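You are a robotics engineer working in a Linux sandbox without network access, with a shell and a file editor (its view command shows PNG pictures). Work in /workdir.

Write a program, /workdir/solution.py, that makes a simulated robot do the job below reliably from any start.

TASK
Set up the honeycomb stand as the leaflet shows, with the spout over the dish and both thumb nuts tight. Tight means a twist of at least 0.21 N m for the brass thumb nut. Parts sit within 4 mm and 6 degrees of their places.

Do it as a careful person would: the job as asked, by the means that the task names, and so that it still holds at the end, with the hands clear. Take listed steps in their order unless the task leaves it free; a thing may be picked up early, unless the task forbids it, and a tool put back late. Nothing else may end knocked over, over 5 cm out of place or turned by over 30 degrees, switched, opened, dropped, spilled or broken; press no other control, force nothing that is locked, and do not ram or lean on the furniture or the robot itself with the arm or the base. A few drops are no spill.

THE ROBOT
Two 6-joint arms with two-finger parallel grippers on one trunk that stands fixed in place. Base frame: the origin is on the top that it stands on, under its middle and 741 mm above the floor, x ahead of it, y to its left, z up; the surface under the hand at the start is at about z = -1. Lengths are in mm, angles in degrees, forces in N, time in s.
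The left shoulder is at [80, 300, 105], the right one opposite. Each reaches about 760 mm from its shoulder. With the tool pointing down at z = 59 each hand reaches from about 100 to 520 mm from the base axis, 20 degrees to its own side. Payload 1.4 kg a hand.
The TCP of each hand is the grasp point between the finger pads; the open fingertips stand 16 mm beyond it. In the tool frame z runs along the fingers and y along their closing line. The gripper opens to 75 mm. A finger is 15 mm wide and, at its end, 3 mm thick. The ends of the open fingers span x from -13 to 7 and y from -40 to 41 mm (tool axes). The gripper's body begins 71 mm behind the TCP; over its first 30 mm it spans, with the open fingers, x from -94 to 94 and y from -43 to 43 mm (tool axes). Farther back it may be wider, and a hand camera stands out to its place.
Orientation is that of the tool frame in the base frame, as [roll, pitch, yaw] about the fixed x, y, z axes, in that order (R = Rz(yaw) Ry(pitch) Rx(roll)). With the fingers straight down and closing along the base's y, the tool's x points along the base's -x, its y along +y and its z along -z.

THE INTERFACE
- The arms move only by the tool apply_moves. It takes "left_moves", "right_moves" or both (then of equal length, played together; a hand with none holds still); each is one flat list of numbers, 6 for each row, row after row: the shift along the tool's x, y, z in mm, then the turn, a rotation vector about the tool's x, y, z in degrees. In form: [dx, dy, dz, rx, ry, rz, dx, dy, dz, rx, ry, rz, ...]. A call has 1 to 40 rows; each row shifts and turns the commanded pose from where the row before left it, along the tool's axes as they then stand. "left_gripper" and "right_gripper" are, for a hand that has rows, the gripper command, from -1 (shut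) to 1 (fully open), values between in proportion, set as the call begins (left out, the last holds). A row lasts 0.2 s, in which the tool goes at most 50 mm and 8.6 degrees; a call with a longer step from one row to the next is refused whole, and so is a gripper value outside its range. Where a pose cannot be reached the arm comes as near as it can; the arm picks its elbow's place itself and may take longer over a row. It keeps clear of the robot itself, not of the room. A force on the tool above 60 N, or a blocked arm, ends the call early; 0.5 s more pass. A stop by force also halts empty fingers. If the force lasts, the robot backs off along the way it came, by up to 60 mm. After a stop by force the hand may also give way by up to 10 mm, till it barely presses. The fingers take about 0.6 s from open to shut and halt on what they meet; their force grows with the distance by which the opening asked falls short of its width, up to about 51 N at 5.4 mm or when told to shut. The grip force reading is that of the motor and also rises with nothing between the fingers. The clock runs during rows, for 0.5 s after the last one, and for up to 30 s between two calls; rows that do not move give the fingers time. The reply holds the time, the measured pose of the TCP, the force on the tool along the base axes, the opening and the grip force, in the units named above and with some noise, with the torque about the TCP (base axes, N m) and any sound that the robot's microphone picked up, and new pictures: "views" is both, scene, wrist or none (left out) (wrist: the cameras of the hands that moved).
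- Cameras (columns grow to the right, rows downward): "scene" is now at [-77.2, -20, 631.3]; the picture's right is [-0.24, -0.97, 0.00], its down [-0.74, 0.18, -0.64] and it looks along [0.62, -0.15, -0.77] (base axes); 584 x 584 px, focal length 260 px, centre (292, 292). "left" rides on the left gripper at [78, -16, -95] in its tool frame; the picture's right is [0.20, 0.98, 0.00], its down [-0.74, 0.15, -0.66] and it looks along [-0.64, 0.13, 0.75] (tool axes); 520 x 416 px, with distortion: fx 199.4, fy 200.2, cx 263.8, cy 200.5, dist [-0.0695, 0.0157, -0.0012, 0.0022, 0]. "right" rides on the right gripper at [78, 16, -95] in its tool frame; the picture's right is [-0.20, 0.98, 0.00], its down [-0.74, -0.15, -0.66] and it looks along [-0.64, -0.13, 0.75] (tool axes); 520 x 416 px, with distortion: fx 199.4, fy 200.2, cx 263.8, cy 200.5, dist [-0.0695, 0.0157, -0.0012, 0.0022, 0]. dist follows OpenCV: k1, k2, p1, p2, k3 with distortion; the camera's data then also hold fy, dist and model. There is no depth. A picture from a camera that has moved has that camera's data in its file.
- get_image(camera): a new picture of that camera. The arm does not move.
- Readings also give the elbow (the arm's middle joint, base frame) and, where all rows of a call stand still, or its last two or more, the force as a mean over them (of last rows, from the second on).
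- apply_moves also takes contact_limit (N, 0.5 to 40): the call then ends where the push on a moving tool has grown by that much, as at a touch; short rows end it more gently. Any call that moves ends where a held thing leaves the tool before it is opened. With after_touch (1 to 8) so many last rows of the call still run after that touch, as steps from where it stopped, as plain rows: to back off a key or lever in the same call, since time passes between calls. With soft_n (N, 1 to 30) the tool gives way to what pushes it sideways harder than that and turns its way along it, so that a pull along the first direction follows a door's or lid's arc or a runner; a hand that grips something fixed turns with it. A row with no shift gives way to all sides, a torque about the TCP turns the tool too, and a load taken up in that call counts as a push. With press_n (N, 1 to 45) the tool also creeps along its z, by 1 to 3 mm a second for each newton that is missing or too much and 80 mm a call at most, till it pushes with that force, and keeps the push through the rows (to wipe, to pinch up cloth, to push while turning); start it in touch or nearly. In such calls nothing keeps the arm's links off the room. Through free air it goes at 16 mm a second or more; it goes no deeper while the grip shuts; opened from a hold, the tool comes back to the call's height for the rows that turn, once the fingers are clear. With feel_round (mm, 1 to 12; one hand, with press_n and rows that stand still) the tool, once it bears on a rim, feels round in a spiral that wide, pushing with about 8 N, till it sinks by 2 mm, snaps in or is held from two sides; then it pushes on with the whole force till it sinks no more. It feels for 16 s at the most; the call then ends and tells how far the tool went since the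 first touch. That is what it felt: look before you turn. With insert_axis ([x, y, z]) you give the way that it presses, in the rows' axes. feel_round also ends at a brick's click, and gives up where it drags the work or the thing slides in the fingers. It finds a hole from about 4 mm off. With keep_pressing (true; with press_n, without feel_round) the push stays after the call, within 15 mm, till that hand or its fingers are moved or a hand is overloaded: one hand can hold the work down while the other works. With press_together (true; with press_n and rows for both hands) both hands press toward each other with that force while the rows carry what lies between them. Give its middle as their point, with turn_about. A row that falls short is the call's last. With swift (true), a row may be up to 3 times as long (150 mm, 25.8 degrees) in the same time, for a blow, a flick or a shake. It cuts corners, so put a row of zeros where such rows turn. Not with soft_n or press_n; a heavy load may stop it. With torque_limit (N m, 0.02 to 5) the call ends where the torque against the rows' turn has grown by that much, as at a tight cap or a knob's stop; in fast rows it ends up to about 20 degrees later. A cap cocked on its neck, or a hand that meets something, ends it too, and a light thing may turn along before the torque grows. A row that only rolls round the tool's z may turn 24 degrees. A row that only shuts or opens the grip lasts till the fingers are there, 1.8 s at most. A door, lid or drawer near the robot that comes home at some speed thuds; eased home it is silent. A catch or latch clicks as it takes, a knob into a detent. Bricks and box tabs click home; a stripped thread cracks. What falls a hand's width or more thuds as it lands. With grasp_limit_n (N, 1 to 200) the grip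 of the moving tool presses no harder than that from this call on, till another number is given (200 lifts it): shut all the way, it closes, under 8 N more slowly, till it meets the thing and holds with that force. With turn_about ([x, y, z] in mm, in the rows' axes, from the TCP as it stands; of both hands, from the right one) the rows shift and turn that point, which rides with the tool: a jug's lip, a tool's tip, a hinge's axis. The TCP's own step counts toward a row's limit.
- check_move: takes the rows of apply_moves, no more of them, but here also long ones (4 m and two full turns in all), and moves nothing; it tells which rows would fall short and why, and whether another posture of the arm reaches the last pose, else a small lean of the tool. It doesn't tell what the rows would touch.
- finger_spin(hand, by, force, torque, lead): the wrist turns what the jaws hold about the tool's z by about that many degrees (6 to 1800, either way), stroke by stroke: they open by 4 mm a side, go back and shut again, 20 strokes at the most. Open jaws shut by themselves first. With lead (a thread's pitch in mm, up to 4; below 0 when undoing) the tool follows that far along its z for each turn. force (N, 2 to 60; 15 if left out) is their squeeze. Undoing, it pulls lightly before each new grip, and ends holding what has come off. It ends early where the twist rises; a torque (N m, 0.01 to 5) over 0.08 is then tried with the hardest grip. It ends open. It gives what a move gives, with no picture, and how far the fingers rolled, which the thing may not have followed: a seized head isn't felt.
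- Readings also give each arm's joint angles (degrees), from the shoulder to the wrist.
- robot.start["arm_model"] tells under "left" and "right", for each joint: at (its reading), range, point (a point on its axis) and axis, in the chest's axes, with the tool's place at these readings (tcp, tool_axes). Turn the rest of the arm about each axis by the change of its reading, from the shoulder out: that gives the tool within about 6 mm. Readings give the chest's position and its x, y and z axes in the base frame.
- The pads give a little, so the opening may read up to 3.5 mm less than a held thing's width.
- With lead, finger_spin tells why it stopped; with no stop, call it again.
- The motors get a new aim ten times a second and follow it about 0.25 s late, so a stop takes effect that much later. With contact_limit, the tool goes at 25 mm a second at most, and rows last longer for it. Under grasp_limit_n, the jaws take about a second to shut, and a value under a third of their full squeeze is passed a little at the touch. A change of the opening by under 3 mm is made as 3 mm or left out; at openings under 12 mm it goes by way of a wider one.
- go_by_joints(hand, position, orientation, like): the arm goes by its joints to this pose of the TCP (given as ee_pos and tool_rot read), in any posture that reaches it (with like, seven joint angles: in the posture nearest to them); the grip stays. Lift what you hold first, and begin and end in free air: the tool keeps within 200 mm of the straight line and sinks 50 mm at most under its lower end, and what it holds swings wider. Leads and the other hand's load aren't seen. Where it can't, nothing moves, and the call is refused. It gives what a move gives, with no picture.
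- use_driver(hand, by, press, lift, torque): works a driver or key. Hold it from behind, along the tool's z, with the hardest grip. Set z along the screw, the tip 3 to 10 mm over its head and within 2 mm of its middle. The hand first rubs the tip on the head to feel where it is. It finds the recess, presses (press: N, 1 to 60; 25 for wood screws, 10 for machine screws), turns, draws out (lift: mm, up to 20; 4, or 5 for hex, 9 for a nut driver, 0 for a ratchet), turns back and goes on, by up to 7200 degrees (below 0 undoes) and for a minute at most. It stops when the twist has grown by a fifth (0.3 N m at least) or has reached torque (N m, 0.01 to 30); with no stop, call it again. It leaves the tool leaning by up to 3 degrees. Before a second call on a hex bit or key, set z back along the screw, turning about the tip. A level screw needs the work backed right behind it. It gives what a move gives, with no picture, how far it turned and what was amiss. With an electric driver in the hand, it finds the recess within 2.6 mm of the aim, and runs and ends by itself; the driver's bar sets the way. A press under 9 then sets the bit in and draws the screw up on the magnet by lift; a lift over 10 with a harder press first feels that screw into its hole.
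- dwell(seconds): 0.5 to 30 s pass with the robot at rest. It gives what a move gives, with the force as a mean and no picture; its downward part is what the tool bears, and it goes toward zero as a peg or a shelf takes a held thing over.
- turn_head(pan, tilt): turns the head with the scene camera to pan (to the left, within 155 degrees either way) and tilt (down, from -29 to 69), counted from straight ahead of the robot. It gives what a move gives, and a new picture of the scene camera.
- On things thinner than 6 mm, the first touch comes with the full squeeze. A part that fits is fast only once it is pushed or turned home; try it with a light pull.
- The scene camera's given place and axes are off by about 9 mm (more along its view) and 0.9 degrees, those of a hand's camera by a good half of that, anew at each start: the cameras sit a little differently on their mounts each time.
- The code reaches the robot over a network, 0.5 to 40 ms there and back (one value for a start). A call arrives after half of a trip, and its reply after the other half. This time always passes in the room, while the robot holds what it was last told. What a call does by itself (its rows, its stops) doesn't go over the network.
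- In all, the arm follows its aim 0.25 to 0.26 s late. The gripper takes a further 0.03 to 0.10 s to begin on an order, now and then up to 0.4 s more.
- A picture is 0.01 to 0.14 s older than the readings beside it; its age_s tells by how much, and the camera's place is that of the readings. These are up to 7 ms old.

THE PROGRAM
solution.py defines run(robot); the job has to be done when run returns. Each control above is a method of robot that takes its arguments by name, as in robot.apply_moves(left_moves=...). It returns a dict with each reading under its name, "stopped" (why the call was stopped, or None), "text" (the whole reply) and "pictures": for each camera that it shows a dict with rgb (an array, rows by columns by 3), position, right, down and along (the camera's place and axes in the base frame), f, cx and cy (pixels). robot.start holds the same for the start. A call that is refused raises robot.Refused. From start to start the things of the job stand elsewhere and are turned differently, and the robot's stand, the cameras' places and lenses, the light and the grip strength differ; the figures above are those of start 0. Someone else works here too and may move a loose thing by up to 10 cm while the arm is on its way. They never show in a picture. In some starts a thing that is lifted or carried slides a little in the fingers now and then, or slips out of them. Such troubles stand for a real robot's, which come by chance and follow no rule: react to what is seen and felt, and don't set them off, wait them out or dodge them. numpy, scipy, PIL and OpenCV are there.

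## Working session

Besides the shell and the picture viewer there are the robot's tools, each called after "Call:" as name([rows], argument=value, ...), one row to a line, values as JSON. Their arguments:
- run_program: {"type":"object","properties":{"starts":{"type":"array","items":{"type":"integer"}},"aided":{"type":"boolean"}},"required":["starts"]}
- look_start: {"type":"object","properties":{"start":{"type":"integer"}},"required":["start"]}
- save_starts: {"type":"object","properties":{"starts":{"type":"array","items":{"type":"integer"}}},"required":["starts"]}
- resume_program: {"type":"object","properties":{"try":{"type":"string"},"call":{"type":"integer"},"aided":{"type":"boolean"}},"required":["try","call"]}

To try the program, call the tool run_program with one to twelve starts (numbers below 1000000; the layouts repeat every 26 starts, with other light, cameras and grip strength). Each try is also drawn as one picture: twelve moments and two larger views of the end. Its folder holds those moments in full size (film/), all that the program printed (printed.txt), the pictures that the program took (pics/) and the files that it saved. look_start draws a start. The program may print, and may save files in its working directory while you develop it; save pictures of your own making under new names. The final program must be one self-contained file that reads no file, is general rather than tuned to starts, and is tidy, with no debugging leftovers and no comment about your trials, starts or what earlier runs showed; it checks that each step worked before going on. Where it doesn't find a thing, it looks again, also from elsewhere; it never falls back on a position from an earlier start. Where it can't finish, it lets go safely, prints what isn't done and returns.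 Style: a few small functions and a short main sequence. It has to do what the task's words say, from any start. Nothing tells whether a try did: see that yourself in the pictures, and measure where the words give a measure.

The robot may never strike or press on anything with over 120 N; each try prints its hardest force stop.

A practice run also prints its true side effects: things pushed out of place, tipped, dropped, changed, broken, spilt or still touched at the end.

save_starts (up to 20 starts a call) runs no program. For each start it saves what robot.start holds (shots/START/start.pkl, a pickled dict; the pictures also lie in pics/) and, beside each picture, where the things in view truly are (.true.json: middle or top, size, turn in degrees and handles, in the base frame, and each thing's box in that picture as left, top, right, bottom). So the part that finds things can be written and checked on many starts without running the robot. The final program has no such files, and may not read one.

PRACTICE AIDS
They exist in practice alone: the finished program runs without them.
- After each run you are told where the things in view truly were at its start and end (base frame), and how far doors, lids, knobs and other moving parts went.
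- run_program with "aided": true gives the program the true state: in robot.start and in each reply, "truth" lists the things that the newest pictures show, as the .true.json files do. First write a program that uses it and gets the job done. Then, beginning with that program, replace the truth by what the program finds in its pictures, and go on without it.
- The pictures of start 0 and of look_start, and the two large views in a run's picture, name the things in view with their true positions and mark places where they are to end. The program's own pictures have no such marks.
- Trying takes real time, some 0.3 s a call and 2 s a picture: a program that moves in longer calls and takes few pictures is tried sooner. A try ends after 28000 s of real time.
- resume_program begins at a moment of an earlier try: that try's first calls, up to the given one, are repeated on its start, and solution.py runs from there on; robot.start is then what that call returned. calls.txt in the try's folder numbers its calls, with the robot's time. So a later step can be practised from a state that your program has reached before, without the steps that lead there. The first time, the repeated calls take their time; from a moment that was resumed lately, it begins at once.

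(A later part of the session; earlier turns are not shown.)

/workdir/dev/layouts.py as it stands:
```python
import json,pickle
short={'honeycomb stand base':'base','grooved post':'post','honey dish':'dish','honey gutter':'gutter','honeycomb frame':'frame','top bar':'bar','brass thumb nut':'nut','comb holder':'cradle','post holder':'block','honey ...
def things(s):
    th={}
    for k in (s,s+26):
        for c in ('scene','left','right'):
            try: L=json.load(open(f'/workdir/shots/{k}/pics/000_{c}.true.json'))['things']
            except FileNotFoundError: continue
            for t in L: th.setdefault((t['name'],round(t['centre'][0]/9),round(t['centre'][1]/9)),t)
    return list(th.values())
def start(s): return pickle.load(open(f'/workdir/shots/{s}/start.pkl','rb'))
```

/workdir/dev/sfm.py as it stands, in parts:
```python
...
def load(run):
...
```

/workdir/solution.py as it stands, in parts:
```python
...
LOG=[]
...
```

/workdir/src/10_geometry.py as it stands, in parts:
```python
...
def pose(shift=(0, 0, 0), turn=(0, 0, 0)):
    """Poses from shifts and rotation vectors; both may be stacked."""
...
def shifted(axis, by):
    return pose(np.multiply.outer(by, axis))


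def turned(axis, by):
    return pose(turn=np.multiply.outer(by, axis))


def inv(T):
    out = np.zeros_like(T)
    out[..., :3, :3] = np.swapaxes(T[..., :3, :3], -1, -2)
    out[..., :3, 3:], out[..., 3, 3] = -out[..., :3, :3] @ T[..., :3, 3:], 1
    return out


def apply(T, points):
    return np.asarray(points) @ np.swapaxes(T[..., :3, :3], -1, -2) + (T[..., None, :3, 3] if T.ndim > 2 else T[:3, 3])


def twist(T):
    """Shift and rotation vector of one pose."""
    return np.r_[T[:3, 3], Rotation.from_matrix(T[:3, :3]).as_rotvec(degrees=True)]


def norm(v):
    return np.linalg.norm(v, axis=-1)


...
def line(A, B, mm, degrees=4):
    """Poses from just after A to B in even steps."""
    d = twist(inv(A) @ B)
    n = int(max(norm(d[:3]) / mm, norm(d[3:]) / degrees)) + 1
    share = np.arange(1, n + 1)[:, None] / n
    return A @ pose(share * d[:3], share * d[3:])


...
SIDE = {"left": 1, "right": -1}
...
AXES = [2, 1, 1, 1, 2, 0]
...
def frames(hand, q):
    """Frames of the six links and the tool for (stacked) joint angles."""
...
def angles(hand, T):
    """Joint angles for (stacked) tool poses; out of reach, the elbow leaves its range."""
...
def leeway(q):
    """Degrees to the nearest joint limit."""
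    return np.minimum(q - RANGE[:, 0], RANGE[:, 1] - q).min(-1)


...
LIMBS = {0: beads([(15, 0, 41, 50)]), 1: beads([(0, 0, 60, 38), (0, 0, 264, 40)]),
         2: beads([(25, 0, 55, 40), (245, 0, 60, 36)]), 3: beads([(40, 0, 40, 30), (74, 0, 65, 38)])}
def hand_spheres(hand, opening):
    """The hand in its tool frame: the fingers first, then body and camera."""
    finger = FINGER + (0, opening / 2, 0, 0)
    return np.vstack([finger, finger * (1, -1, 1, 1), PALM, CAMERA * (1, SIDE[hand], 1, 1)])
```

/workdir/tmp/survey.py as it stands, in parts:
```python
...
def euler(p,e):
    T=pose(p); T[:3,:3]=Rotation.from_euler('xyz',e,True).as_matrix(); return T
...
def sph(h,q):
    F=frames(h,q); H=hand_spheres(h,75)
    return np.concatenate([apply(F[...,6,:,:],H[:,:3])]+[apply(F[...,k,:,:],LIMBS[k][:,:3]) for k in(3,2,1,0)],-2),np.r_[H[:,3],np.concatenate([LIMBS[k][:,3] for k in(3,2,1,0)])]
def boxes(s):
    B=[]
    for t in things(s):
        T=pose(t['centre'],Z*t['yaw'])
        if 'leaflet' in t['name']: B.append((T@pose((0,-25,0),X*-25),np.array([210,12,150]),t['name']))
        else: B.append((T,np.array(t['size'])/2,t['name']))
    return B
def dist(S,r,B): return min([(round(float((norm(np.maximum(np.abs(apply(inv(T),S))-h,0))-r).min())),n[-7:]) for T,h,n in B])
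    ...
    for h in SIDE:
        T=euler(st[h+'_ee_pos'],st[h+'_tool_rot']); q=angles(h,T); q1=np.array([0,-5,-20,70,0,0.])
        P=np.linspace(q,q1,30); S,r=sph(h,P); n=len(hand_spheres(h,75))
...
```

```bash
cd /workdir && cat > tmp/survey2.py <<'E'
import sys; sys.path.insert(0,'tmp')
from survey import *
n=len(hand_spheres('left',75))
for s in (0,7,8,11,13,15,18,23,24,25):
    st=start(s); o=f'{s}'
    for h in SIDE:
        T=euler(st[h+'_ee_pos'],st[h+'_tool_rot']); q=angles(h,T)
        ax=T[:3,:3].T@frames(h,q)[1][:3,1]
        Q=angles(h,shifted(Z,np.linspace(0,330-T[2,3],22))[:,None]@T@turned(ax,-np.arange(60.)))
        P=Q[np.arange(22),(leeway(Q)>0).argmax(1)]; S,r=sph(h,P)
        o+=f" | {P[-1].round()} {dist(S[:1,:n],r[:n],boxes(s))} {dist(S[:,:n],r[:n],boxes(s))}"
    print(o)
rng=np.random.default_rng(1)
Q=(rng.uniform([-75,-25,-60,-10,-70,-110],[75,25,40,85,70,110],(60000,6))/5).round()*5
S,r=sph('left',Q); m=n+len(LIMBS[3])+len(LIMBS[2])
ok=((S[:,:m,2]-r[:m]).min(1)>285)&((S[:,:,1]-r).min(1)>45)&((S[:,:n,0]).max(1)<520)
ok&=(norm(S[:,:n:3,None]-S[:,None,m-4:])-r[:n:3,None]-r[m-4:]).min((1,2))>15
Q=Q[ok][:6000]; print(len(Q))
C=frames('left',Q)[:,6]@M
G=np.array([(x,y,z) for x in range(50,720,60) for y in range(-200,720,60) for z in (0,0,190) if np.hypot(x-60,y-300)>70 and np.hypot(x-60,y-300)<700],float)
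import cv2
mask=np.zeros((416,520),np.uint8); P=np.array([(318,150),(340,150),(460,270),(400,375),(350,416),(205,416),(100,325),(120,260),(205,170),(225,180),(232,295),(340,300)]); P[:,0]=528-P[:,0]
cv2.fillPoly(mask,[P],1); mask=cv2.dilate(mask,np.ones((21,21),np.uint8))
p=apply(inv(C),G); xy=p[...,:2]/p[...,2:]; r2=(xy**2).sum(-1,keepdims=True); uv=xy*(1-.0695*r2+.0157*r2**2)*200+(263,200)
vis=(p[...,2]>0)&(r2[...,0]<3)&(uv>15).all(-1)&(uv<(505,400)).all(-1); u=np.clip(uv,0,(519,415)).astype(int); vis&=mask[u[...,1],u[...,0]]==0
d=G-C[:,None,:3,3]; D=norm(d); d/=D[...,None]
I=(np.eye(3)-d[...,None]*d[...,None,:])*(vis*(400/np.maximum(D,350))**2)[...,None,None]
# calibration information: orientation change per joint offset, after base rotation and camera rotation
F=frames('left',Q); J=np.concatenate([np.stack([F[:,k,:3,AXES[k]] for k in (3,4,5)],-1),np.tile(np.eye(3),(len(Q),1,1))],-1); JJ=np.swapaxes(J,1,2)@J
sel=list(rng.choice(len(Q),8))
for it in range(24):
    rest=sel[1:]; sc=np.log(np.linalg.det(I+I[rest].sum(0)+0.05*np.eye(3))).mean(1)+0.35*np.log(np.linalg.det(JJ+JJ[rest].sum(0)+1e-3*np.eye(6)))
    sel=rest+[sc.argmax()]
sel=sorted(sel,key=lambda i:Q[i,0]); print(Q[sel],C[sel,:3,3],sc.max()); print(np.bincount(vis[sel].sum(0))); print(G[vis[sel].sum(0)<3])
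print(np.sqrt(np.diag(np.linalg.inv(JJ[sel].sum(0)))))
E
OMP_NUM_THREADS=1 python tmp/survey2.py
```

```text
0 | [ -0.   8. -41.  86.  -0.  -0.] (4, 'b frame') (4, 'b frame') | [  0.   9. -43.  88.   1.   0.] (90, 'nd base') (90, 'nd base')
7 | [ -0.  10. -43.  88.   0.  -0.] (3, 'ed post') (3, 'ed post') | [  0.   9. -42.  88.   0.  -1.] (101, ' gutter') (101, ' gutter')
8 | [ -0.   9. -42.  87.   0.  -0.] (-8, 'ed post') (-8, 'ed post') | [  0.   9. -42.  87.   0.   0.] (88, ' gutter') (88, ' gutter')
11 | [ 15. -12. -22.  87.  -0.  15.] (32, 'ed post') (32, 'ed post') | [  0.   9. -42.  87.   0.   0.] (89, ' gutter') (89, ' gutter')
13 | [ 36.  -8. -24.  87.   0.  36.] (51, 'ed post') (51, 'ed post') | [  0.   9. -42.  88.   0.   0.] (89, ' gutter') (89, ' gutter')
15 | [ -0.   8. -41.  86.  -0.  -0.] (-2, 'ed post') (-2, 'ed post') | [  0.   9. -42.  88.   0.   0.] (108, 'umb nut') (108, 'umb nut')
18 | [ 28.  -7. -25.  88.   0.  28.] (45, 'ed post') (45, 'ed post') | [  0.   8. -40.  86.   0.   0.] (92, 'top bar') (92, 'top bar')
23 | [ -0.   8. -41.  86.  -0.  -0.] (19, 'ed post') (18, 'ed post') | [  0.   9. -42.  88.   0.   0.] (84, ' gutter') (84, ' gutter')
24 | [ -0.   9. -43.  88.  -0.  -0.] (43, 'ed post') (43, 'ed post') | [  0.   9. -42.  88.   0.   1.] (21, 'leaflet') (21, 'leaflet')
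25 | [ -0.   8. -41.  86.  -0.  -0.] (9, 'ed post') (9, 'ed post') | [  0.   9. -42.  88.   0.   0.] (97, 'top bar') (97, 'top bar')
6000
[[-70. -25. -10.  75.  35. -75.]
 [-25. -20.  -5.  75.  25. -90.]
 [ -5. -20.   0.  85. -45. -85.]
 [ 25. -10.  -5.  85. -40. -90.]
 [ 35. -25. -10.  85. -15. 100.]
 [ 40. -20. -60.  -5.  25.  30.]
 [ 65.  -5. -15.  80. -35. -90.]
 [ 65. -15. -15.  75.  -0. 105.]] [[ 80.2  75.1 391.8]
 [261.8 118.3 375.6]
 [207.2 150.4 460.5]
 [324.  270.7 443.7]
 [159.9 490.8 404.5]
 [ 40.1 378.4 713. ]
 [292.7 468.7 461.2]
 [ 55.7 575.9 443.7]] 2.448895867921232
[ 14  94 154 112  94  57]
[[  50. -200.    0.]
 [  50. -200.    0.]
 [  50. -200.  190.]
 [  50. -140.    0.]
 [  50. -140.    0.]
 [  50. -140.  190.]
 [  50.  -80.    0.]
 [  50.  -80.    0.]
 [  50.  -80.  190.]
 [  50.  -20.    0.]
 [  50.  -20.    0.]
 [  50.  -20.  190.]
 [  50.   40.    0.]
 [  50.   40.    0.]
 [  50.   40.  190.]
 [  50.  100.    0.]
 [  50.  100.    0.]
 [  50.  100.  190.]
 [  50.  160.    0.]
 [  50.  160.    0.]
 [  50.  160.  190.]
 [  50.  220.    0.]
 [  50.  220.    0.]
 [  50.  220.  190.]
 [  50.  400.    0.]
 [  50.  400.    0.]
 [  50.  400.  190.]
 [  50.  460.    0.]
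 [  50.  460.    0.]
 [  50.  460.  190.]
 [  50.  520.    0.]
 [  50.  520.    0.]
 [  50.  520.  190.]
 [  50.  580.    0.]
 [  50.  580.    0.]
 [  50.  580.  190.]
 [  50.  640.    0.]
 [  50.  640.    0.]
 [  50.  640.  190.]
 [  50.  700.    0.]
 [  50.  700.    0.]
 [  50.  700.  190.]
 [ 110. -200.    0.]
 [ 110. -200.    0.]
 [ 110. -200.  190.]
 [ 110. -140.    0.]
 [ 110. -140.    0.]
 [ 110. -140.  190.]
 [ 110.  -80.    0.]
 [ 110.  -80.    0.]
 [ 110.  -80.  190.]
 [ 110.  -20.    0.]
 [ 110.  -20.    0.]
 [ 110.  -20.  190.]
 [ 110.   40.    0.]
 [ 110.   40.    0.]
 [ 110.   40.  190.]
 [ 110.  100.    0.]
 [ 110.  100.    0.]
 [ 110.  100.  190.]
 [ 110.  160.    0.]
 [ 110.  160.    0.]
 [ 110.  160.  190.]
 [ 110.  220.    0.]
 [ 110.  220.    0.]
 [ 110.  220.  190.]
 [ 110.  400.    0.]
 [ 110.  400.    0.]
 [ 110.  400.  190.]
 [ 110.  460.    0.]
 [ 110.  460.    0.]
 [ 110.  460.  190.]
 [ 110.  520.    0.]
 [ 110.  520.    0.]
 [ 110.  520.  190.]
 [ 110.  580.    0.]
 [ 110.  580.    0.]
 [ 110.  580.  190.]
 [ 110.  640.    0.]
 [ 110.  640.    0.]
 [ 110.  640.  190.]
 [ 110.  700.    0.]
 [ 110.  700.    0.]
 [ 110.  700.  190.]
 [ 170. -200.    0.]
 [ 170. -200.    0.]
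 [ 170. -200.  190.]
 [ 170. -140.  190.]
 [ 170.  -80.  190.]
 [ 170.  -20.  190.]
 [ 170.   40.  190.]
 [ 170.  100.    0.]
 [ 170.  100.    0.]
 [ 170.  160.    0.]
 [ 170.  160.    0.]
 [ 170.  160.  190.]
 [ 170.  220.    0.]
 [ 170.  220.    0.]
 [ 170.  220.  190.]
 [ 170.  280.    0.]
 [ 170.  280.    0.]
 [ 170.  280.  190.]
 [ 170.  340.    0.]
 [ 170.  340.    0.]
 [ 170.  400.    0.]
 [ 170.  400.    0.]
 [ 170.  460.    0.]
 [ 170.  460.    0.]
 [ 170.  460.  190.]
 [ 170.  520.    0.]
 [ 170.  520.    0.]
 [ 170.  520.  190.]
 [ 170.  580.    0.]
 [ 170.  580.    0.]
 [ 170.  580.  190.]
 [ 170.  640.    0.]
 [ 170.  640.    0.]
 [ 170.  640.  190.]
 [ 170.  700.    0.]
 [ 170.  700.    0.]
 [ 170.  700.  190.]
 [ 230. -200.    0.]
 [ 230. -200.    0.]
 [ 230. -200.  190.]
 [ 230. -140.    0.]
 [ 230. -140.    0.]
 [ 230. -140.  190.]
 [ 230.  -80.    0.]
 [ 230.  -80.    0.]
 [ 230.  -80.  190.]
 [ 230.  -20.    0.]
 [ 230.  -20.    0.]
 [ 230.  -20.  190.]
 [ 230.   40.    0.]
 [ 230.   40.    0.]
 [ 230.  100.    0.]
 [ 230.  100.    0.]
 [ 230.  100.  190.]
 [ 230.  160.    0.]
 [ 230.  160.    0.]
 [ 230.  160.  190.]
 [ 230.  220.    0.]
 [ 230.  220.    0.]
 [ 230.  400.  190.]
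 [ 230.  460.    0.]
 [ 230.  460.    0.]
 [ 230.  460.  190.]
 [ 230.  520.    0.]
 [ 230.  520.    0.]
 [ 230.  520.  190.]
 [ 230.  580.    0.]
 [ 230.  580.    0.]
 [ 230.  580.  190.]
 [ 230.  640.    0.]
 [ 230.  640.    0.]
 [ 230.  640.  190.]
 [ 230.  700.    0.]
 [ 230.  700.    0.]
 [ 230.  700.  190.]
 [ 290. -200.    0.]
 [ 290. -200.    0.]
 [ 290. -200.  190.]
 [ 290. -140.    0.]
 [ 290. -140.    0.]
 [ 290. -140.  190.]
 [ 290.  -80.    0.]
 [ 290.  -80.    0.]
 [ 290.  -80.  190.]
 [ 290.  -20.    0.]
 [ 290.  -20.    0.]
 [ 290.  -20.  190.]
 [ 290.   40.    0.]
 [ 290.   40.    0.]
 [ 290.  340.  190.]
 [ 290.  460.  190.]
 [ 290.  520.    0.]
 [ 290.  520.    0.]
 [ 290.  520.  190.]
 [ 290.  580.    0.]
 [ 290.  580.    0.]
 [ 290.  580.  190.]
 [ 290.  640.    0.]
 [ 290.  640.    0.]
 [ 290.  640.  190.]
 [ 290.  700.    0.]
 [ 290.  700.    0.]
 [ 290.  700.  190.]
 [ 350. -200.    0.]
 [ 350. -200.    0.]
 [ 350. -200.  190.]
 [ 350. -140.    0.]
 [ 350. -140.    0.]
 [ 350. -140.  190.]
 [ 350.  -80.    0.]
 [ 350.  -80.    0.]
 [ 350.  -80.  190.]
 [ 350.  -20.    0.]
 [ 350.  -20.    0.]
 [ 350.  -20.  190.]
 [ 350.  280.  190.]
 [ 350.  520.    0.]
 [ 350.  520.    0.]
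 [ 350.  580.    0.]
 [ 350.  580.    0.]
 [ 350.  640.    0.]
 [ 350.  640.    0.]
 [ 350.  700.    0.]
 [ 350.  700.    0.]
 [ 350.  700.  190.]
 [ 410. -200.    0.]
 [ 410. -200.    0.]
 [ 410. -200.  190.]
 [ 410. -140.    0.]
 [ 410. -140.    0.]
 [ 410. -140.  190.]
 [ 410.  -80.    0.]
 [ 410.  -80.    0.]
 [ 410.  -80.  190.]
 [ 410.  -20.  190.]
 [ 410.   40.  190.]
 [ 410.  100.  190.]
 [ 410.  400.  190.]
 [ 410.  460.  190.]
 [ 410.  580.    0.]
 [ 410.  580.    0.]
 [ 410.  640.    0.]
 [ 410.  640.    0.]
 [ 410.  640.  190.]
 [ 410.  700.    0.]
 [ 410.  700.    0.]
 [ 470. -200.    0.]
 [ 470. -200.    0.]
 [ 470. -200.  190.]
 [ 470. -140.    0.]
 [ 470. -140.    0.]
 [ 470. -140.  190.]
 [ 470.  -80.  190.]
 [ 470.  -20.  190.]
 [ 470.   40.  190.]
 [ 470.  280.  190.]
 [ 470.  580.    0.]
 [ 470.  580.    0.]
 [ 530. -200.    0.]
 [ 530. -200.    0.]
 [ 530. -200.  190.]
 [ 530. -140.    0.]
 [ 530. -140.    0.]
 [ 530.  100.    0.]
 [ 530.  100.    0.]
 [ 530.  340.  190.]
 [ 530.  400.  190.]
 [ 590. -140.    0.]
 [ 590. -140.    0.]
 [ 590.   40.    0.]
 [ 590.   40.    0.]
 [ 590.  100.    0.]
 [ 590.  100.    0.]
 [ 590.  100.  190.]
 [ 650.  340.  190.]
 [ 650.  400.  190.]
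 [ 710.  280.  190.]
 [ 710.  340.  190.]]
[0.5 0.5 0.5 0.5 0.5 0.5]
```

```bash
cd /workdir && python - <<'E'
s=open('tmp/survey2.py').read()
a=s.index('for s in (0,7'); b=s.index('rng=np')
s=s[:a]+s[b:]
s=s.replace("min(1)>45)","min(1)>np.where(Q[:,0]<-20,-90,45))").replace("range(50,720,60) for y in range(-200,720,60)","range(70,640,60) for y in list(range(-200,660,60))+[-50,10,70]").replace("; print(G[vis[sel].sum(0)<3])","").replace("len(Q),8","len(Q),9").replace("range(24)","range(36)")
s+='''
for x in range(70,640,60): print(x,''.join(str(int(vis[sel][:,(G==(x,y,0)).all(1)].any(1).sum())) for y in range(-200,660,60)))
'''
open('tmp/survey2.py','w').write(s)
E
OMP_NUM_THREADS=1 python tmp/survey2.py; python - <<'E'
import pickle,numpy as np
np.set_printoptions(precision=2,suppress=True,linewidth=200)
for s in (0,26,1,27,11,37):
    st=pickle.load(open(f'/workdir/shots/{s}/start.pkl','rb')); p=st['pictures']['scene']
    print({k:(np.round(v,3) if k!='rgb' else v.shape) for k,v in p.items() if not isinstance(v,str)}, st.get('head pan, tilt'))
print(st.keys()); print({k:v for k,v in st['pictures']['left'].items() if k!='rgb'})
E
```

```text
6000
[[ -70.  -20.    0.   80.   25.  105.]
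 [ -65.  -10.  -25.   85.    5.  -80.]
 [ -45.   -5.  -15.   75.  -25. -105.]
 [ -25.  -10.   -5.   65.   65. -100.]
 [  -5.    5.  -30.   75.  -30. -105.]
 [  25.  -10.   -5.   85.  -40.  -90.]
 [  65.   -5.  -15.   80.  -35.  -90.]
 [  65.  -15.  -15.   75.   -0.  105.]
 [  70.   15.  -30.   75.  -70. -105.]] [[258.4 162.  425.8]
 [ 55.5  37.9 431.7]
 [176.1  -3.  460.1]
 [390.3 162.8 349. ]
 [372.9 139.  494.7]
 [324.  270.7 443.7]
 [292.7 468.7 461.2]
 [ 55.7 575.9 443.7]
 [277.1 588.5 510.9]] 3.653195676509705
[  6  35 106 158 115  58  39   8]
[0.4 0.5 0.6 0.5 0.4 0.7]
70 222333220021022
130 224433334333122
190 355433433312223
250 455434444431223
310 455565553333212
370 455665523334344
430 356765443233444
490 346764533332335
550 046644443222344
610 006543433222444
{'position': array([-77.2, -20. , 631.3]), 'right': array([-0.23, -0.97,  0.  ]), 'down': array([-0.74,  0.18, -0.64]), 'along': array([ 0.62, -0.15, -0.77]), 'f': np.float64(260.5), 'cx': np.float64(292.0), 'cy': np.float64(292.0), 'age_s': np.float64(0.036), 'rgb': (584, 584, 3)} [-13.6, 50.0]
{'position': array([-77.8, -18.5, 630. ]), 'right': array([-0.22, -0.97,  0.  ]), 'down': array([-0.76,  0.17, -0.63]), 'along': array([ 0.61, -0.14, -0.78]), 'f': np.float64(251.1), 'cx': np.float64(292.0), 'cy': np.float64(292.0), 'age_s': np.float64(0.047), 'rgb': (584, 584, 3)} [-12.7, 50.9]
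{'position': array([-84.9, -30.1, 625.9]), 'right': array([-0.37, -0.93,  0.  ]), 'down': array([-0.75,  0.3 , -0.59]), 'along': array([ 0.55, -0.22, -0.81]), 'f': np.float64(295.5), 'cx': np.float64(292.0), 'cy': np.float64(292.0), 'age_s': np.float64(0.044), 'rgb': (584, 584, 3)} [-21.9, 53.8]
{'position': array([-86.6, -30. , 624. ]), 'right': array([-0.38, -0.93,  0.  ]), 'down': array([-0.76,  0.31, -0.57]), 'along': array([ 0.53, -0.22, -0.82]), 'f': np.float64(270.5), 'cx': np.float64(292.0), 'cy': np.float64(292.0), 'age_s': np.float64(0.023), 'rgb': (584, 584, 3)} [-22.2, 55.1]
{'position': array([-73.9,  -6.3, 633. ]), 'right': array([-0.07, -1.  ,  0.  ]), 'down': array([-0.75,  0.06, -0.66]), 'along': array([ 0.66, -0.05, -0.75]), 'f': np.float64(222.6), 'cx': np.float64(292.0), 'cy': np.float64(292.0), 'age_s': np.float64(0.027), 'rgb': (584, 584, 3)} [-4.2, 48.9]
{'position': array([-95.4,  -4.6, 610.3]), 'right': array([-0.07, -1.  ,  0.  ]), 'down': array([-0.91,  0.07, -0.41]), 'along': array([ 0.41, -0.03, -0.91]), 'f': np.float64(234.3), 'cx': np.float64(292.0), 'cy': np.float64(292.0), 'age_s': np.float64(0.04), 'rgb': (584, 584, 3)} [-4.1, 66.0]
dict_keys(['stopped', 'text', 'time_s', 'left_ee_pos', 'left_tool_rot', 'left_force', 'left_wrist_torque', 'left_gripper_width', 'left_grip_force', 'left_joint angles', 'left_elbow', 'right_ee_pos', 'right_tool_rot', 'right_force', 'right_wrist_torque', 'right_gripper_width', 'right_grip_force', 'right_joint angles', 'right_elbow', 'chest position', 'chest axes', 'head pan, tilt', 'pictures', 'arm_model'])
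{'position': array([217.7, 360.9, 211. ]), 'right': array([-0.2 ,  0.98, -0.  ]), 'down': array([0.75, 0.15, 0.65]), 'along': array([ 0.64,  0.13, -0.76]), 'f': 199.4, 'cx': 263.8, 'cy': 200.5, 'fy': 200.2, 'dist': array([-0.07,  0.02, -0.  ,  0.  ,  0.  ]), 'model': 'radial', 'age_s': 0.027}
```

```bash
cd /workdir && cat > dev/collect.py <<'E'
import pickle
def euler(p,e):
    T=pose(p); T[:3,:3]=Rotation.from_euler('xyz',e,True).as_matrix(); return T
SURVEY=np.array([(0,-10,-15,80,0,0),(-5,5,-30,75,-30,-105),(-25,-10,-5,65,65,-100),(-45,-5,-15,75,-25,-105),(-65,-10,-25,85,5,-80),(-70,-20,0,80,25,105),
  (-30,-15,-10,85,-10,10),(65,-15,-15,75,0,105),(70,15,-30,75,-70,-105),(65,-5,-15,80,-35,-90),(25,-10,-5,85,-40,-90)],float)
MIRROR={'left':np.ones(6),'right':np.array([-1,1,1,1,-1,-1.])}
def run(robot):
    rd=lambda r,h: euler(r[h+'_ee_pos'],r[h+'_tool_rot'])
    cmd={h:rd(robot.start,h) for h in SIDE}; LOG=[robot.start]
    def play(h,P,**kw):
        for i in range(0,len(P),40):
            rows=[]
            for T in P[i:i+40]: rows+=list(twist(inv(cmd[h])@T)); cmd[h]=T
            r=robot.apply_moves(**{h+'_moves':[float(x) for x in rows]},**(kw if i+40>=len(P) else {}))
            if r['stopped']: print(r['stopped'])
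        r['cmd']=dict(cmd); return r
    def go(h,q,**kw):
        q0=angles(h,cmd[h]); n=2
        while True:
            P=frames(h,q0+(q-q0)*(0.5-0.5*np.cos(np.linspace(0,np.pi,n)))[:,None])[:,6]; D=np.array([twist(d) for d in inv(P[:-1])@P[1:]])
            if norm(D[:,:3]).max()<45 and norm(D[:,3:]).max()<8: break
            n+=1
        return play(h,list(P[1:])+[P[-1]],**kw)
    for h in SIDE:
        T=cmd[h]; ax=T[:3,:3].T@frames(h,angles(h,T))[1][:3,1]
        Q=angles(h,shifted(Z,np.linspace(0,330-T[2,3],16))[:,None]@T@turned(ax,-np.arange(60.)))
        play(h,frames(h,Q[np.arange(16),(leeway(Q)>0).argmax(1)])[:,6]); go(h,SURVEY[-1]*MIRROR[h])
    LOG.append(robot.turn_head(pan=0,tilt=58))
    for h in SIDE:
        for q in SURVEY: LOG.append(go(h,q*MIRROR[h],views='wrist'))
        LOG.append(robot.turn_head(pan=25*SIDE[h],tilt=50))
    pickle.dump(LOG,open('log.pkl','wb'))
    if abs(robot.start['left_ee_pos'][2]-102.4)<.3 or robot.start['left_ee_pos'][1]<230:
        E=[]
        for h,q in (('left',np.array([-20,10,-35,60,30,40.])),('right',np.array([-10,25,-50,50,10,-10.]))):
            go(h,q)
            for d in [0,0]+list(np.arange(0,1.6,.15))+list(np.arange(1.5,-1.6,-.15))+list(np.arange(-1.5,.1,.15))+[0,0,0]:
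                r=play(h,[frames(h,q+d)[6]]); E.append((h,q,d,angles(h,rd(r,h))-q,r[h+'_force'],r[h+'_wrist_torque']))
            for s in (1,-1,.6,-.6):
                r=play(h,[frames(h,q+s*(-1)**k*(1-k/12))[6] for k in range(13)]); E.append((h,q,s,angles(h,rd(r,h))-q,r[h+'_force'],r[h+'_wrist_torque']))
        pickle.dump(E,open('track.pkl','wb'))
E
cat src/10_geometry.py dev/collect.py > solution.py
cat > tmp/t.py <<'E'
import sys; sys.path.insert(0,'tmp')
from survey import *
exec(open('dev/collect.py').read())
n=len(hand_spheres('left',75)); m=n+len(LIMBS[3])+len(LIMBS[2])
O,ro=sph('right',SURVEY[-1]*MIRROR['right'])
for a,b in zip(np.roll(SURVEY,1,0),SURVEY):
    S,r=sph('left',np.linspace(a,b,30)); pole=np.linspace((-5,0,100),(-140,0,480),20)
    print(b,(S[:,:m,2]-r[:m]).min().round(),(norm(S[:,:n,None]-S[:,None,m-4:])-r[:n,None]-r[m-4:]).min().round(),(norm(S[:,:,None]-O)-r[:,None]-ro).min().round(),(norm(S[:,:,None]-pole)-r[:,None]).min().round())
E
python tmp/t.py
```

```text
[  0. -10. -15.  80.   0.   0.] 259.0 -15.0 454.0 261.0
[  -5.    5.  -30.   75.  -30. -105.] 281.0 -15.0 366.0 259.0
[ -25.  -10.   -5.   65.   65. -100.] 285.0 -15.0 343.0 254.0
[ -45.   -5.  -15.   75.  -25. -105.] 270.0 -15.0 226.0 249.0
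[-65. -10. -25.  85.   5. -80.] 313.0 -15.0 226.0 143.0
[-70. -20.   0.  80.  25. 105.] 276.0 -15.0 260.0 137.0
[-30. -15. -10.  85. -10.  10.] 256.0 -15.0 303.0 220.0
[ 65. -15. -15.  75.   0. 105.] 271.0 -15.0 358.0 247.0
[  70.   15.  -30.   75.  -70. -105.] 293.0 -15.0 463.0 247.0
[ 65.  -5. -15.  80. -35. -90.] 311.0 -10.0 507.0 272.0
[ 25. -10.  -5.  85. -40. -90.] 286.0 -10.0 498.0 266.0
```

Call:
run_program(starts=[0,27,2,29,4,31], aided=true)

```text
start 0: the program ran to its end; ended at 244 s after 137 calls; force stops 0; side effects: none; picture: runs/008_start0/film.png
truly, at the start (base frame, mm): honeycomb stand base middle [355.0, -46.0, 16.0], turned -95.0 degrees; grooved post middle [194.0, -52.0, 103.0], turned 42.0 degrees; grooved post middle [498.0, 86.0, 103.0], turned 177.0 degrees; honey dish middle [206.0, -301.0, 16.0], turned 80.0 degrees; honey gutter middle [231.0, -492.0, 10.0], turned -60.0 degrees; honeycomb frame middle [435.0, 262.0, 55.0], turned -93.0 degrees; top bar middle [492.0, -390.0, 5.0], turned 136.0 degrees; brass thumb nut middle [502.0, -17.0, 7.0], turned 103.0 degrees; brass thumb nut middle [113.0, -100.0, 7.0], turned -180.0 degrees; comb holder middle [435.0, 262.0, 10.0], turned -93.0 degrees; post holder middle [272.0, 238.0, 13.0], turned -85.0 degrees; honeycomb stand leaflet middle [641.0, -6.0, 131.0], turned -84.0 degrees
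truly, at the end (base frame, mm): honeycomb stand base middle [355.0, -46.0, 16.0], turned -95.0 degrees; grooved post middle [194.0, -52.0, 103.0], turned 42.0 degrees; grooved post middle [498.0, 86.0, 103.0], turned 177.0 degrees; honey dish middle [206.0, -301.0, 16.0], turned 80.0 degrees; honey gutter middle [231.0, -492.0, 10.0], turned -60.0 degrees; honeycomb frame middle [435.0, 262.0, 55.0], turned -93.0 degrees; top bar middle [492.0, -390.0, 5.0], turned 136.0 degrees; brass thumb nut middle [502.0, -17.0, 7.0], turned 103.0 degrees; brass thumb nut middle [113.0, -100.0, 7.0], turned -180.0 degrees; comb holder middle [435.0, 262.0, 10.0], turned -93.0 degrees; post holder middle [272.0, 238.0, 13.0], turned -85.0 degrees; honeycomb stand leaflet middle [641.0, -6.0, 131.0], turned -84.0 degrees

start 27: the program ran to its end; ended at 136 s after 31 calls; force stops 0; side effects: none; picture: runs/008_start27/film.png
truly, at the start (base frame, mm): honeycomb stand base middle [355.0, -239.0, 12.0], turned -85.0 degrees; grooved post middle [121.0, 6.0, 100.0], turned -154.0 degrees; grooved post middle [190.0, -175.0, 100.0], turned -99.0 degrees; honey dish middle [261.0, -511.0, 13.0], turned -178.0 degrees; honey gutter middle [506.0, -560.0, 6.0], turned -84.0 degrees; honeycomb frame middle [414.0, 82.0, 51.0], turned -74.0 degrees; top bar middle [387.0, -534.0, 1.0], turned -74.0 degrees; brass thumb nut middle [482.0, -178.0, 3.0], turned 24.0 degrees; brass thumb nut middle [189.0, -621.0, 3.0], turned 109.0 degrees; comb holder middle [414.0, 82.0, 6.0], turned -74.0 degrees; honeycomb stand leaflet middle [648.0, -292.0, 128.0], turned -83.0 degrees; post holder middle [282.0, 34.0, 9.0], turned -84.0 degrees
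truly, at the end (base frame, mm): honeycomb stand base middle [355.0, -239.0, 12.0], turned -85.0 degrees; grooved post middle [121.0, 6.0, 100.0], turned -154.0 degrees; grooved post middle [190.0, -175.0, 100.0], turned -99.0 degrees; honey dish middle [261.0, -511.0, 13.0], turned -178.0 degrees; honey gutter middle [506.0, -560.0, 6.0], turned -84.0 degrees; honeycomb frame middle [414.0, 82.0, 51.0], turned -74.0 degrees; top bar middle [387.0, -534.0, 1.0], turned -74.0 degrees; brass thumb nut middle [482.0, -178.0, 3.0], turned 24.0 degrees; comb holder middle [414.0, 82.0, 6.0], turned -74.0 degrees; honeycomb stand leaflet middle [648.0, -292.0, 128.0], turned -83.0 degrees; post holder middle [282.0, 34.0, 9.0], turned -84.0 degrees

start 2: the program ran to its end; ended at 246 s after 137 calls; force stops 0; side effects: none; picture: runs/008_start2/film.png
truly, at the start (base frame, mm): honeycomb stand base middle [263.0, 57.0, 9.0], turned -91.0 degrees; grooved post middle [132.0, 361.0, 96.0], turned 80.0 degrees; grooved post middle [81.0, 124.0, 96.0], turned 64.0 degrees; honey dish middle [31.0, -125.0, 9.0], turned -134.0 degrees; honey gutter middle [492.0, -333.0, 3.0], turned 51.0 degrees; honeycomb frame middle [403.0, 386.0, 48.0], turned -94.0 degrees; top bar middle [224.0, -261.0, -2.0], turned -103.0 degrees; brass thumb nut middle [434.0, 72.0, 0.0], turned 28.0 degrees; brass thumb nut middle [438.0, -35.0, 0.0], turned -175.0 degrees; comb holder middle [403.0, 386.0, 3.0], turned -94.0 degrees; post holder middle [235.0, 352.0, 6.0], turned -89.0 degrees; honeycomb stand leaflet middle [579.0, 70.0, 124.0], turned -86.0 degrees
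truly, at the end (base frame, mm): honeycomb stand base middle [263.0, 57.0, 9.0], turned -91.0 degrees; grooved post middle [132.0, 361.0, 96.0], turned 80.0 degrees; grooved post middle [81.0, 124.0, 96.0], turned 64.0 degrees; honey dish middle [31.0, -125.0, 9.0], turned -134.0 degrees; honey gutter middle [492.0, -333.0, 3.0], turned 51.0 degrees; honeycomb frame middle [403.0, 386.0, 48.0], turned -94.0 degrees; top bar middle [224.0, -261.0, -2.0], turned -103.0 degrees; brass thumb nut middle [434.0, 72.0, 0.0], turned 28.0 degrees; brass thumb nut middle [438.0, -35.0, 0.0], turned -175.0 degrees; honeycomb stand leaflet middle [579.0, 70.0, 124.0], turned -86.0 degrees; comb holder middle [403.0, 386.0, 3.0], turned -94.0 degrees

start 29: the program ran to its end; ended at 135 s after 31 calls; force stops 0; side effects: none; picture: runs/008_start29/film.png
truly, at the start (base frame, mm): honeycomb stand base middle [307.0, -211.0, 13.0], turned -100.0 degrees; grooved post middle [151.0, 37.0, 100.0], turned 2.0 degrees; grooved post middle [119.0, -25.0, 100.0], turned 2.0 degrees; honey dish middle [222.0, -515.0, 13.0], turned 128.0 degrees; honey gutter middle [440.0, -524.0, 7.0], turned -104.0 degrees; honeycomb frame middle [412.0, 122.0, 52.0], turned -101.0 degrees; top bar middle [317.0, -606.0, 2.0], turned -96.0 degrees; brass thumb nut middle [166.0, -93.0, 4.0], turned 161.0 degrees; brass thumb nut middle [300.0, -419.0, 4.0], turned 140.0 degrees; comb holder middle [412.0, 122.0, 7.0], turned -101.0 degrees; post holder middle [291.0, 96.0, 10.0], turned -90.0 degrees; honeycomb stand leaflet middle [628.0, -156.0, 128.0], turned -89.0 degrees
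truly, at the end (base frame, mm): honeycomb stand base middle [307.0, -211.0, 13.0], turned -100.0 degrees; grooved post middle [151.0, 37.0, 100.0], turned 2.0 degrees; grooved post middle [119.0, -25.0, 100.0], turned 2.0 degrees; honey dish middle [222.0, -515.0, 13.0], turned 128.0 degrees; honey gutter middle [440.0, -524.0, 7.0], turned -104.0 degrees; honeycomb frame middle [412.0, 122.0, 52.0], turned -101.0 degrees; top bar middle [317.0, -606.0, 2.0], turned -96.0 degrees; brass thumb nut middle [166.0, -93.0, 4.0], turned 161.0 degrees; brass thumb nut middle [300.0, -419.0, 4.0], turned 140.0 degrees; comb holder middle [412.0, 122.0, 7.0], turned -101.0 degrees; post holder middle [291.0, 96.0, 10.0], turned -90.0 degrees; honeycomb stand leaflet middle [628.0, -156.0, 128.0], turned -89.0 degrees

start 4: the program ran to its end; ended at 136 s after 31 calls; force stops 0; side effects: none; picture: runs/008_start4/film.png
truly, at the start (base frame, mm): honeycomb stand base middle [310.0, 244.0, 12.0], turned 169.0 degrees; grooved post middle [142.0, 604.0, 100.0], turned -105.0 degrees; grooved post middle [105.0, 482.0, 100.0], turned -16.0 degrees; honey dish middle [39.0, 106.0, 13.0], turned -122.0 degrees; honey gutter middle [508.0, -142.0, 6.0], turned 71.0 degrees; honeycomb frame middle [435.0, 516.0, 51.0], turned -83.0 degrees; top bar middle [246.0, -117.0, 1.0], turned 50.0 degrees; brass thumb nut middle [200.0, 65.0, 3.0], turned -47.0 degrees; brass thumb nut middle [338.0, 51.0, 3.0], turned -172.0 degrees; honeycomb stand leaflet middle [605.0, 253.0, 128.0], turned -95.0 degrees; comb holder middle [435.0, 516.0, 6.0], turned -83.0 degrees; post holder middle [282.0, 512.0, 9.0], turned -93.0 degrees
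truly, at the end (base frame, mm): honeycomb stand base middle [310.0, 244.0, 12.0], turned 169.0 degrees; grooved post middle [105.0, 482.0, 100.0], turned -16.0 degrees; honey dish middle [39.0, 106.0, 13.0], turned -122.0 degrees; honey gutter middle [508.0, -142.0, 6.0], turned 71.0 degrees; honeycomb frame middle [435.0, 516.0, 51.0], turned -83.0 degrees; top bar middle [246.0, -117.0, 1.0], turned 50.0 degrees; brass thumb nut middle [200.0, 65.0, 3.0], turned -47.0 degrees; brass thumb nut middle [338.0, 51.0, 3.0], turned -172.0 degrees; honeycomb stand leaflet middle [605.0, 253.0, 128.0], turned -95.0 degrees; post holder middle [282.0, 512.0, 9.0], turned -93.0 degrees; comb holder middle [435.0, 516.0, 6.0], turned -83.0 degrees

start 31: the program ran to its end; ended at 136 s after 31 calls; force stops 0; side effects: none; picture: runs/008_start31/film.png
truly, at the start (base frame, mm): honeycomb stand base middle [319.0, -240.0, 15.0], turned 13.0 degrees; grooved post middle [92.0, -31.0, 103.0], turned -72.0 degrees; grooved post middle [206.0, 24.0, 103.0], turned 140.0 degrees; honey dish middle [187.0, -638.0, 15.0], turned -50.0 degrees; honey gutter middle [422.0, -507.0, 9.0], turned -100.0 degrees; honeycomb frame middle [454.0, 8.0, 54.0], turned -102.0 degrees; top bar middle [318.0, -594.0, 4.0], turned -91.0 degrees; brass thumb nut middle [191.0, -482.0, 6.0], turned 127.0 degrees; post holder middle [316.0, 104.0, 12.0], turned -96.0 degrees; honeycomb stand leaflet middle [630.0, -222.0, 131.0], turned -96.0 degrees; comb holder middle [454.0, 8.0, 9.0], turned -102.0 degrees
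truly, at the end (base frame, mm): honeycomb stand base middle [319.0, -240.0, 15.0], turned 13.0 degrees; grooved post middle [92.0, -31.0, 103.0], turned -72.0 degrees; grooved post middle [206.0, 24.0, 103.0], turned 140.0 degrees; honey gutter middle [422.0, -507.0, 9.0], turned -100.0 degrees; honeycomb frame middle [454.0, 8.0, 54.0], turned -102.0 degrees; top bar middle [318.0, -594.0, 4.0], turned -91.0 degrees; post holder middle [316.0, 104.0, 12.0], turned -96.0 degrees; honeycomb stand leaflet middle [630.0, -222.0, 131.0], turned -96.0 degrees; comb holder middle [454.0, 8.0, 9.0], turned -102.0 degrees
```

```bash
cd /workdir; ls runs; ls runs/*start27
```

```text
002_start0
004_start9
005_start14
005_start7
005_start9
006_start9
008_start0
008_start2
008_start27
008_start29
008_start31
008_start4
calls.txt
film
film.png
log.pkl
pics
printed.txt
solution.py
```

```bash
cd /workdir; cat runs/008_start0/calls.txt | sed -n '30,36p' | cut -c1-150; cat > tmp/t.py <<'E'
import pickle,numpy as np
try:
    import matplotlib; print('mpl')
except Exception as e: print(e)
import cv2
W=np.full((4*260,6*300,3),255,np.uint8)
row=0
for s in (0,2):
    E=pickle.load(open(f'runs/008_start{s}/track.pkl','rb'))
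    for h in('left','right'):
        D=[e for e in E if e[0]==h]
        for j in range(6):
            o=np.array([j*300+150,row*260+130]); f=lambda x,y:tuple((o+np.array([x,-y])*70).astype(int).tolist())
            cv2.line(W,f(-1.5,-1.5),f(1.5,1.5),(200,200,200)); cv2.line(W,f(-1.5,0),f(1.5,0),(200,200,200)); cv2.line(W,f(0,-1),f(0,1),(200,200,200))
            for a,b in zip(D[:-5],D[1:-4]): cv2.line(W,f(a[2],a[3][j]),f(b[2],b[3][j]),(255,0,0)); cv2.circle(W,f(b[2],b[3][j]),2,(255,0,0))
            for e in D[-4:]: cv2.circle(W,f(0,e[3][j]),3,(0,0,255))
        row+=1
        print(s,h,[ (D[i][4],D[i][5]) for i in (1,12,33,47,-1)])
cv2.imwrite('tmp/a.png',W)
E
python tmp/t.py
```

```text
30 133.7 s apply_moves
31 135.3 s turn_head
32 143.0 s apply_moves
33 143.7 s apply_moves
34 144.4 s apply_moves
35 145.2 s apply_moves
36 145.9 s apply_moves
No module named 'matplotlib'
0 left [([1.4, -0.1, 0.6], [0.0, 0.04, -0.02]), ([-0.6, 1.1, -0.3], [-0.01, -0.01, -0.04]), ([2.0, -0.4, 2.0], [0.0, 0.02, 0.02]), ([-1.0, -0.2, 0.9], [0.02, 0.0, 0.01]), ([0.5, 0.3, 1.1], [-0.02, 0.04, -0.03])]
0 right [([-1.5, 0.6, -1.2], [0.01, -0.02, 0.02]), ([3.4, -1.2, 2.8], [0.0, 0.03, -0.01]), ([-2.5, 1.1, -3.5], [0.01, -0.07, 0.04]), ([0.6, -0.3, 0.5], [-0.01, -0.01, 0.0]), ([-0.7, -0.2, -0.4], [0.01, -0.02, 0.02])]
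2 left [([-0.3, 0.8, 0.4], [0.01, 0.05, -0.04]), ([1.8, -0.8, 3.1], [-0.02, 0.05, -0.01]), ([0.4, -0.1, 1.2], [0.0, 0.0, -0.03]), ([0.2, 0.6, -0.3], [-0.01, 0.01, 0.02]), ([0.1, 0.2, -0.4], [-0.04, 0.02, 0.0])]
2 right [([1.1, -0.2, 0.1], [0.04, -0.05, 0.01]), ([-3.3, 1.3, -3.4], [-0.01, -0.03, -0.04]), ([-4.9, 1.4, -4.1], [-0.02, -0.05, -0.04]), ([-0.9, 0.4, -1.5], [-0.05, 0.0, -0.01]), ([4.5, 0.1, 3.5], [0.08, 0.06, 0.01])]
```

View /workdir/tmp/a.png

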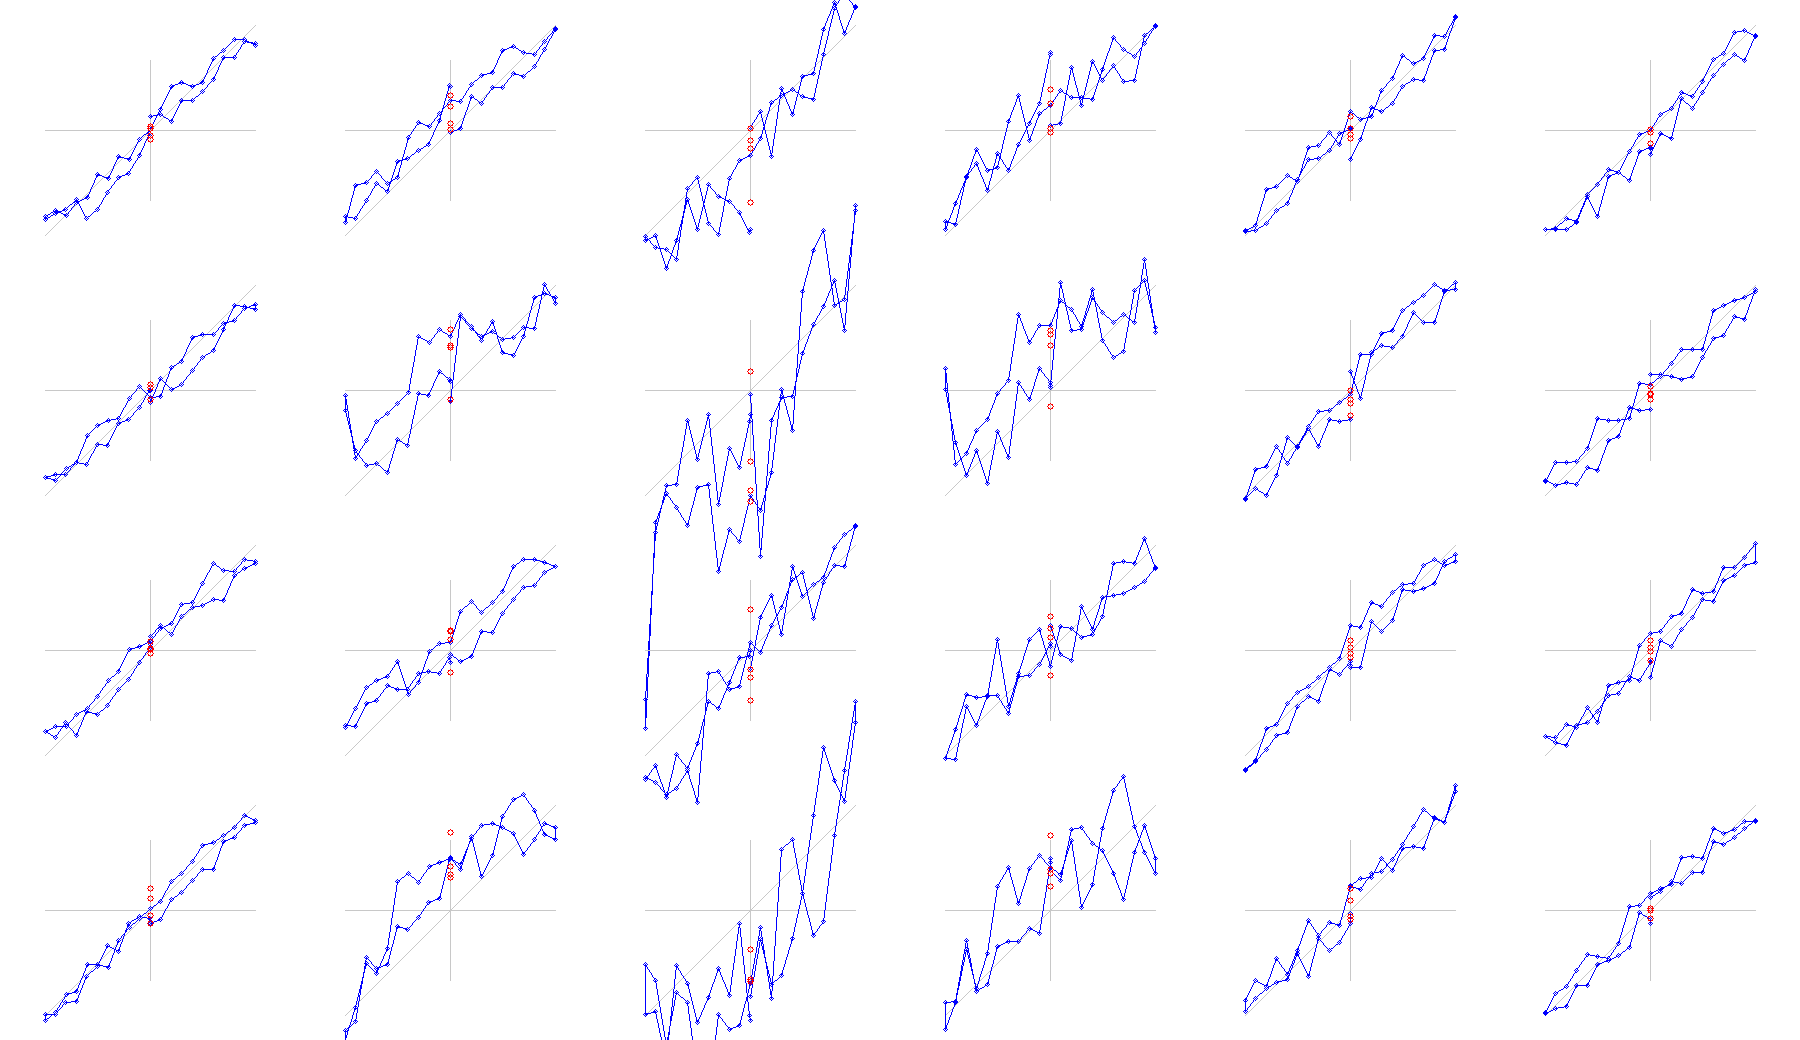

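```bash
cd /workdir; cat > tmp/t.py <<'E'
import pickle
exec(open('src/10_geometry.py').read())
W=np.full((4*260,6*300,3),255,np.uint8)
row=0
np.set_printoptions(precision=2,suppress=True,linewidth=200)
for s in (0,2):
    E=pickle.load(open(f'runs/008_start{s}/track.pkl','rb'))
    for h in('left','right'):
        D=[e for e in E if e[0]==h]
        err=[]
        for k,e in enumerate(D):
            A,B=frames(h,e[1]+(e[2] if k<len(D)-4 else 0))[6],frames(h,e[1]+e[3])[6]; err.append(np.r_[B[:3,3]-A[:3,3],twist(B@inv(A))[3:]])
        err=np.array(err); print(s,h,err.mean(0),err.std(0)); print(err[[0,1,2,-8,-7,-6,-5]][:,:3].tolist().__repr__()[:0], err[[0,1,2,-8,-7,-6,-5]][:,:3].T)
        for j in range(6):
            o=np.array([j*300+150,row*260+130]); f=lambda x,y:tuple((o+np.array([x*90,-y*(30 if j<3 else 120)])).astype(int).tolist())
            cv2.line(W,f(-1.5,0),f(1.5,0),(200,200,200)); cv2.line(W,f(0,-1),f(0,1),(200,200,200))
            for k in range(len(D)-5): c=(255,0,0) if D[k+1][2]>D[k][2] else (0,160,0); cv2.line(W,f(D[k][2],err[k,j]),f(D[k+1][2],err[k+1,j]),c); cv2.circle(W,f(D[k][2],err[k,j]),2,c)
            for e in err[-4:]: cv2.circle(W,f(0,e[j]),3,(0,0,255))
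        row+=1
cv2.imwrite('tmp/a.png',W)
E
python tmp/t.py
```

```text
0 left [ 0.1  -0.31 -0.3  -0.05  0.12  0.04] [0.65 1.15 1.34 0.24 0.22 0.17]
 [[ 0.06  0.06  0.06 -0.24 -0.24 -0.24 -0.24]
 [ 0.26  0.26  0.26 -0.44 -0.54 -0.54 -0.54]
 [-0.78 -0.78 -0.78  1.52  1.42  1.42  1.42]]
0 right [ 0.12 -0.52  0.15 -0.02  0.08 -0.03] [0.81 1.51 1.99 0.25 0.24 0.18]
 [[-1.11 -1.11 -1.11  0.19  0.29  0.29  0.29]
 [-0.58 -0.58 -0.58 -1.58 -1.58 -1.58 -1.58]
 [ 1.71  1.71  1.71  1.31  1.11  1.11  1.11]]
2 left [ 0.26  0.07  0.23 -0.08 -0.04  0.02] [0.96 1.25 1.06 0.25 0.22 0.2 ]
 [[-0.94 -0.94 -0.94 -0.64 -0.74 -0.74 -0.74]
 [ 0.96  0.96  0.96 -0.14  0.26  0.26  0.26]
 [ 0.62  0.62  0.62  0.82  0.82  0.82  0.82]]
2 right [ 0.86 -0.49 -0.5   0.06  0.09  0.02] [0.75 1.21 1.62 0.21 0.19 0.15]
 [[ 1.29  1.29  1.29  0.89  0.79  0.79  0.79]
 [-0.88 -0.88 -0.88 -1.88 -1.98 -1.98 -1.98]
 [ 0.11  0.11  0.11  1.61  1.71  1.71  1.71]]
```

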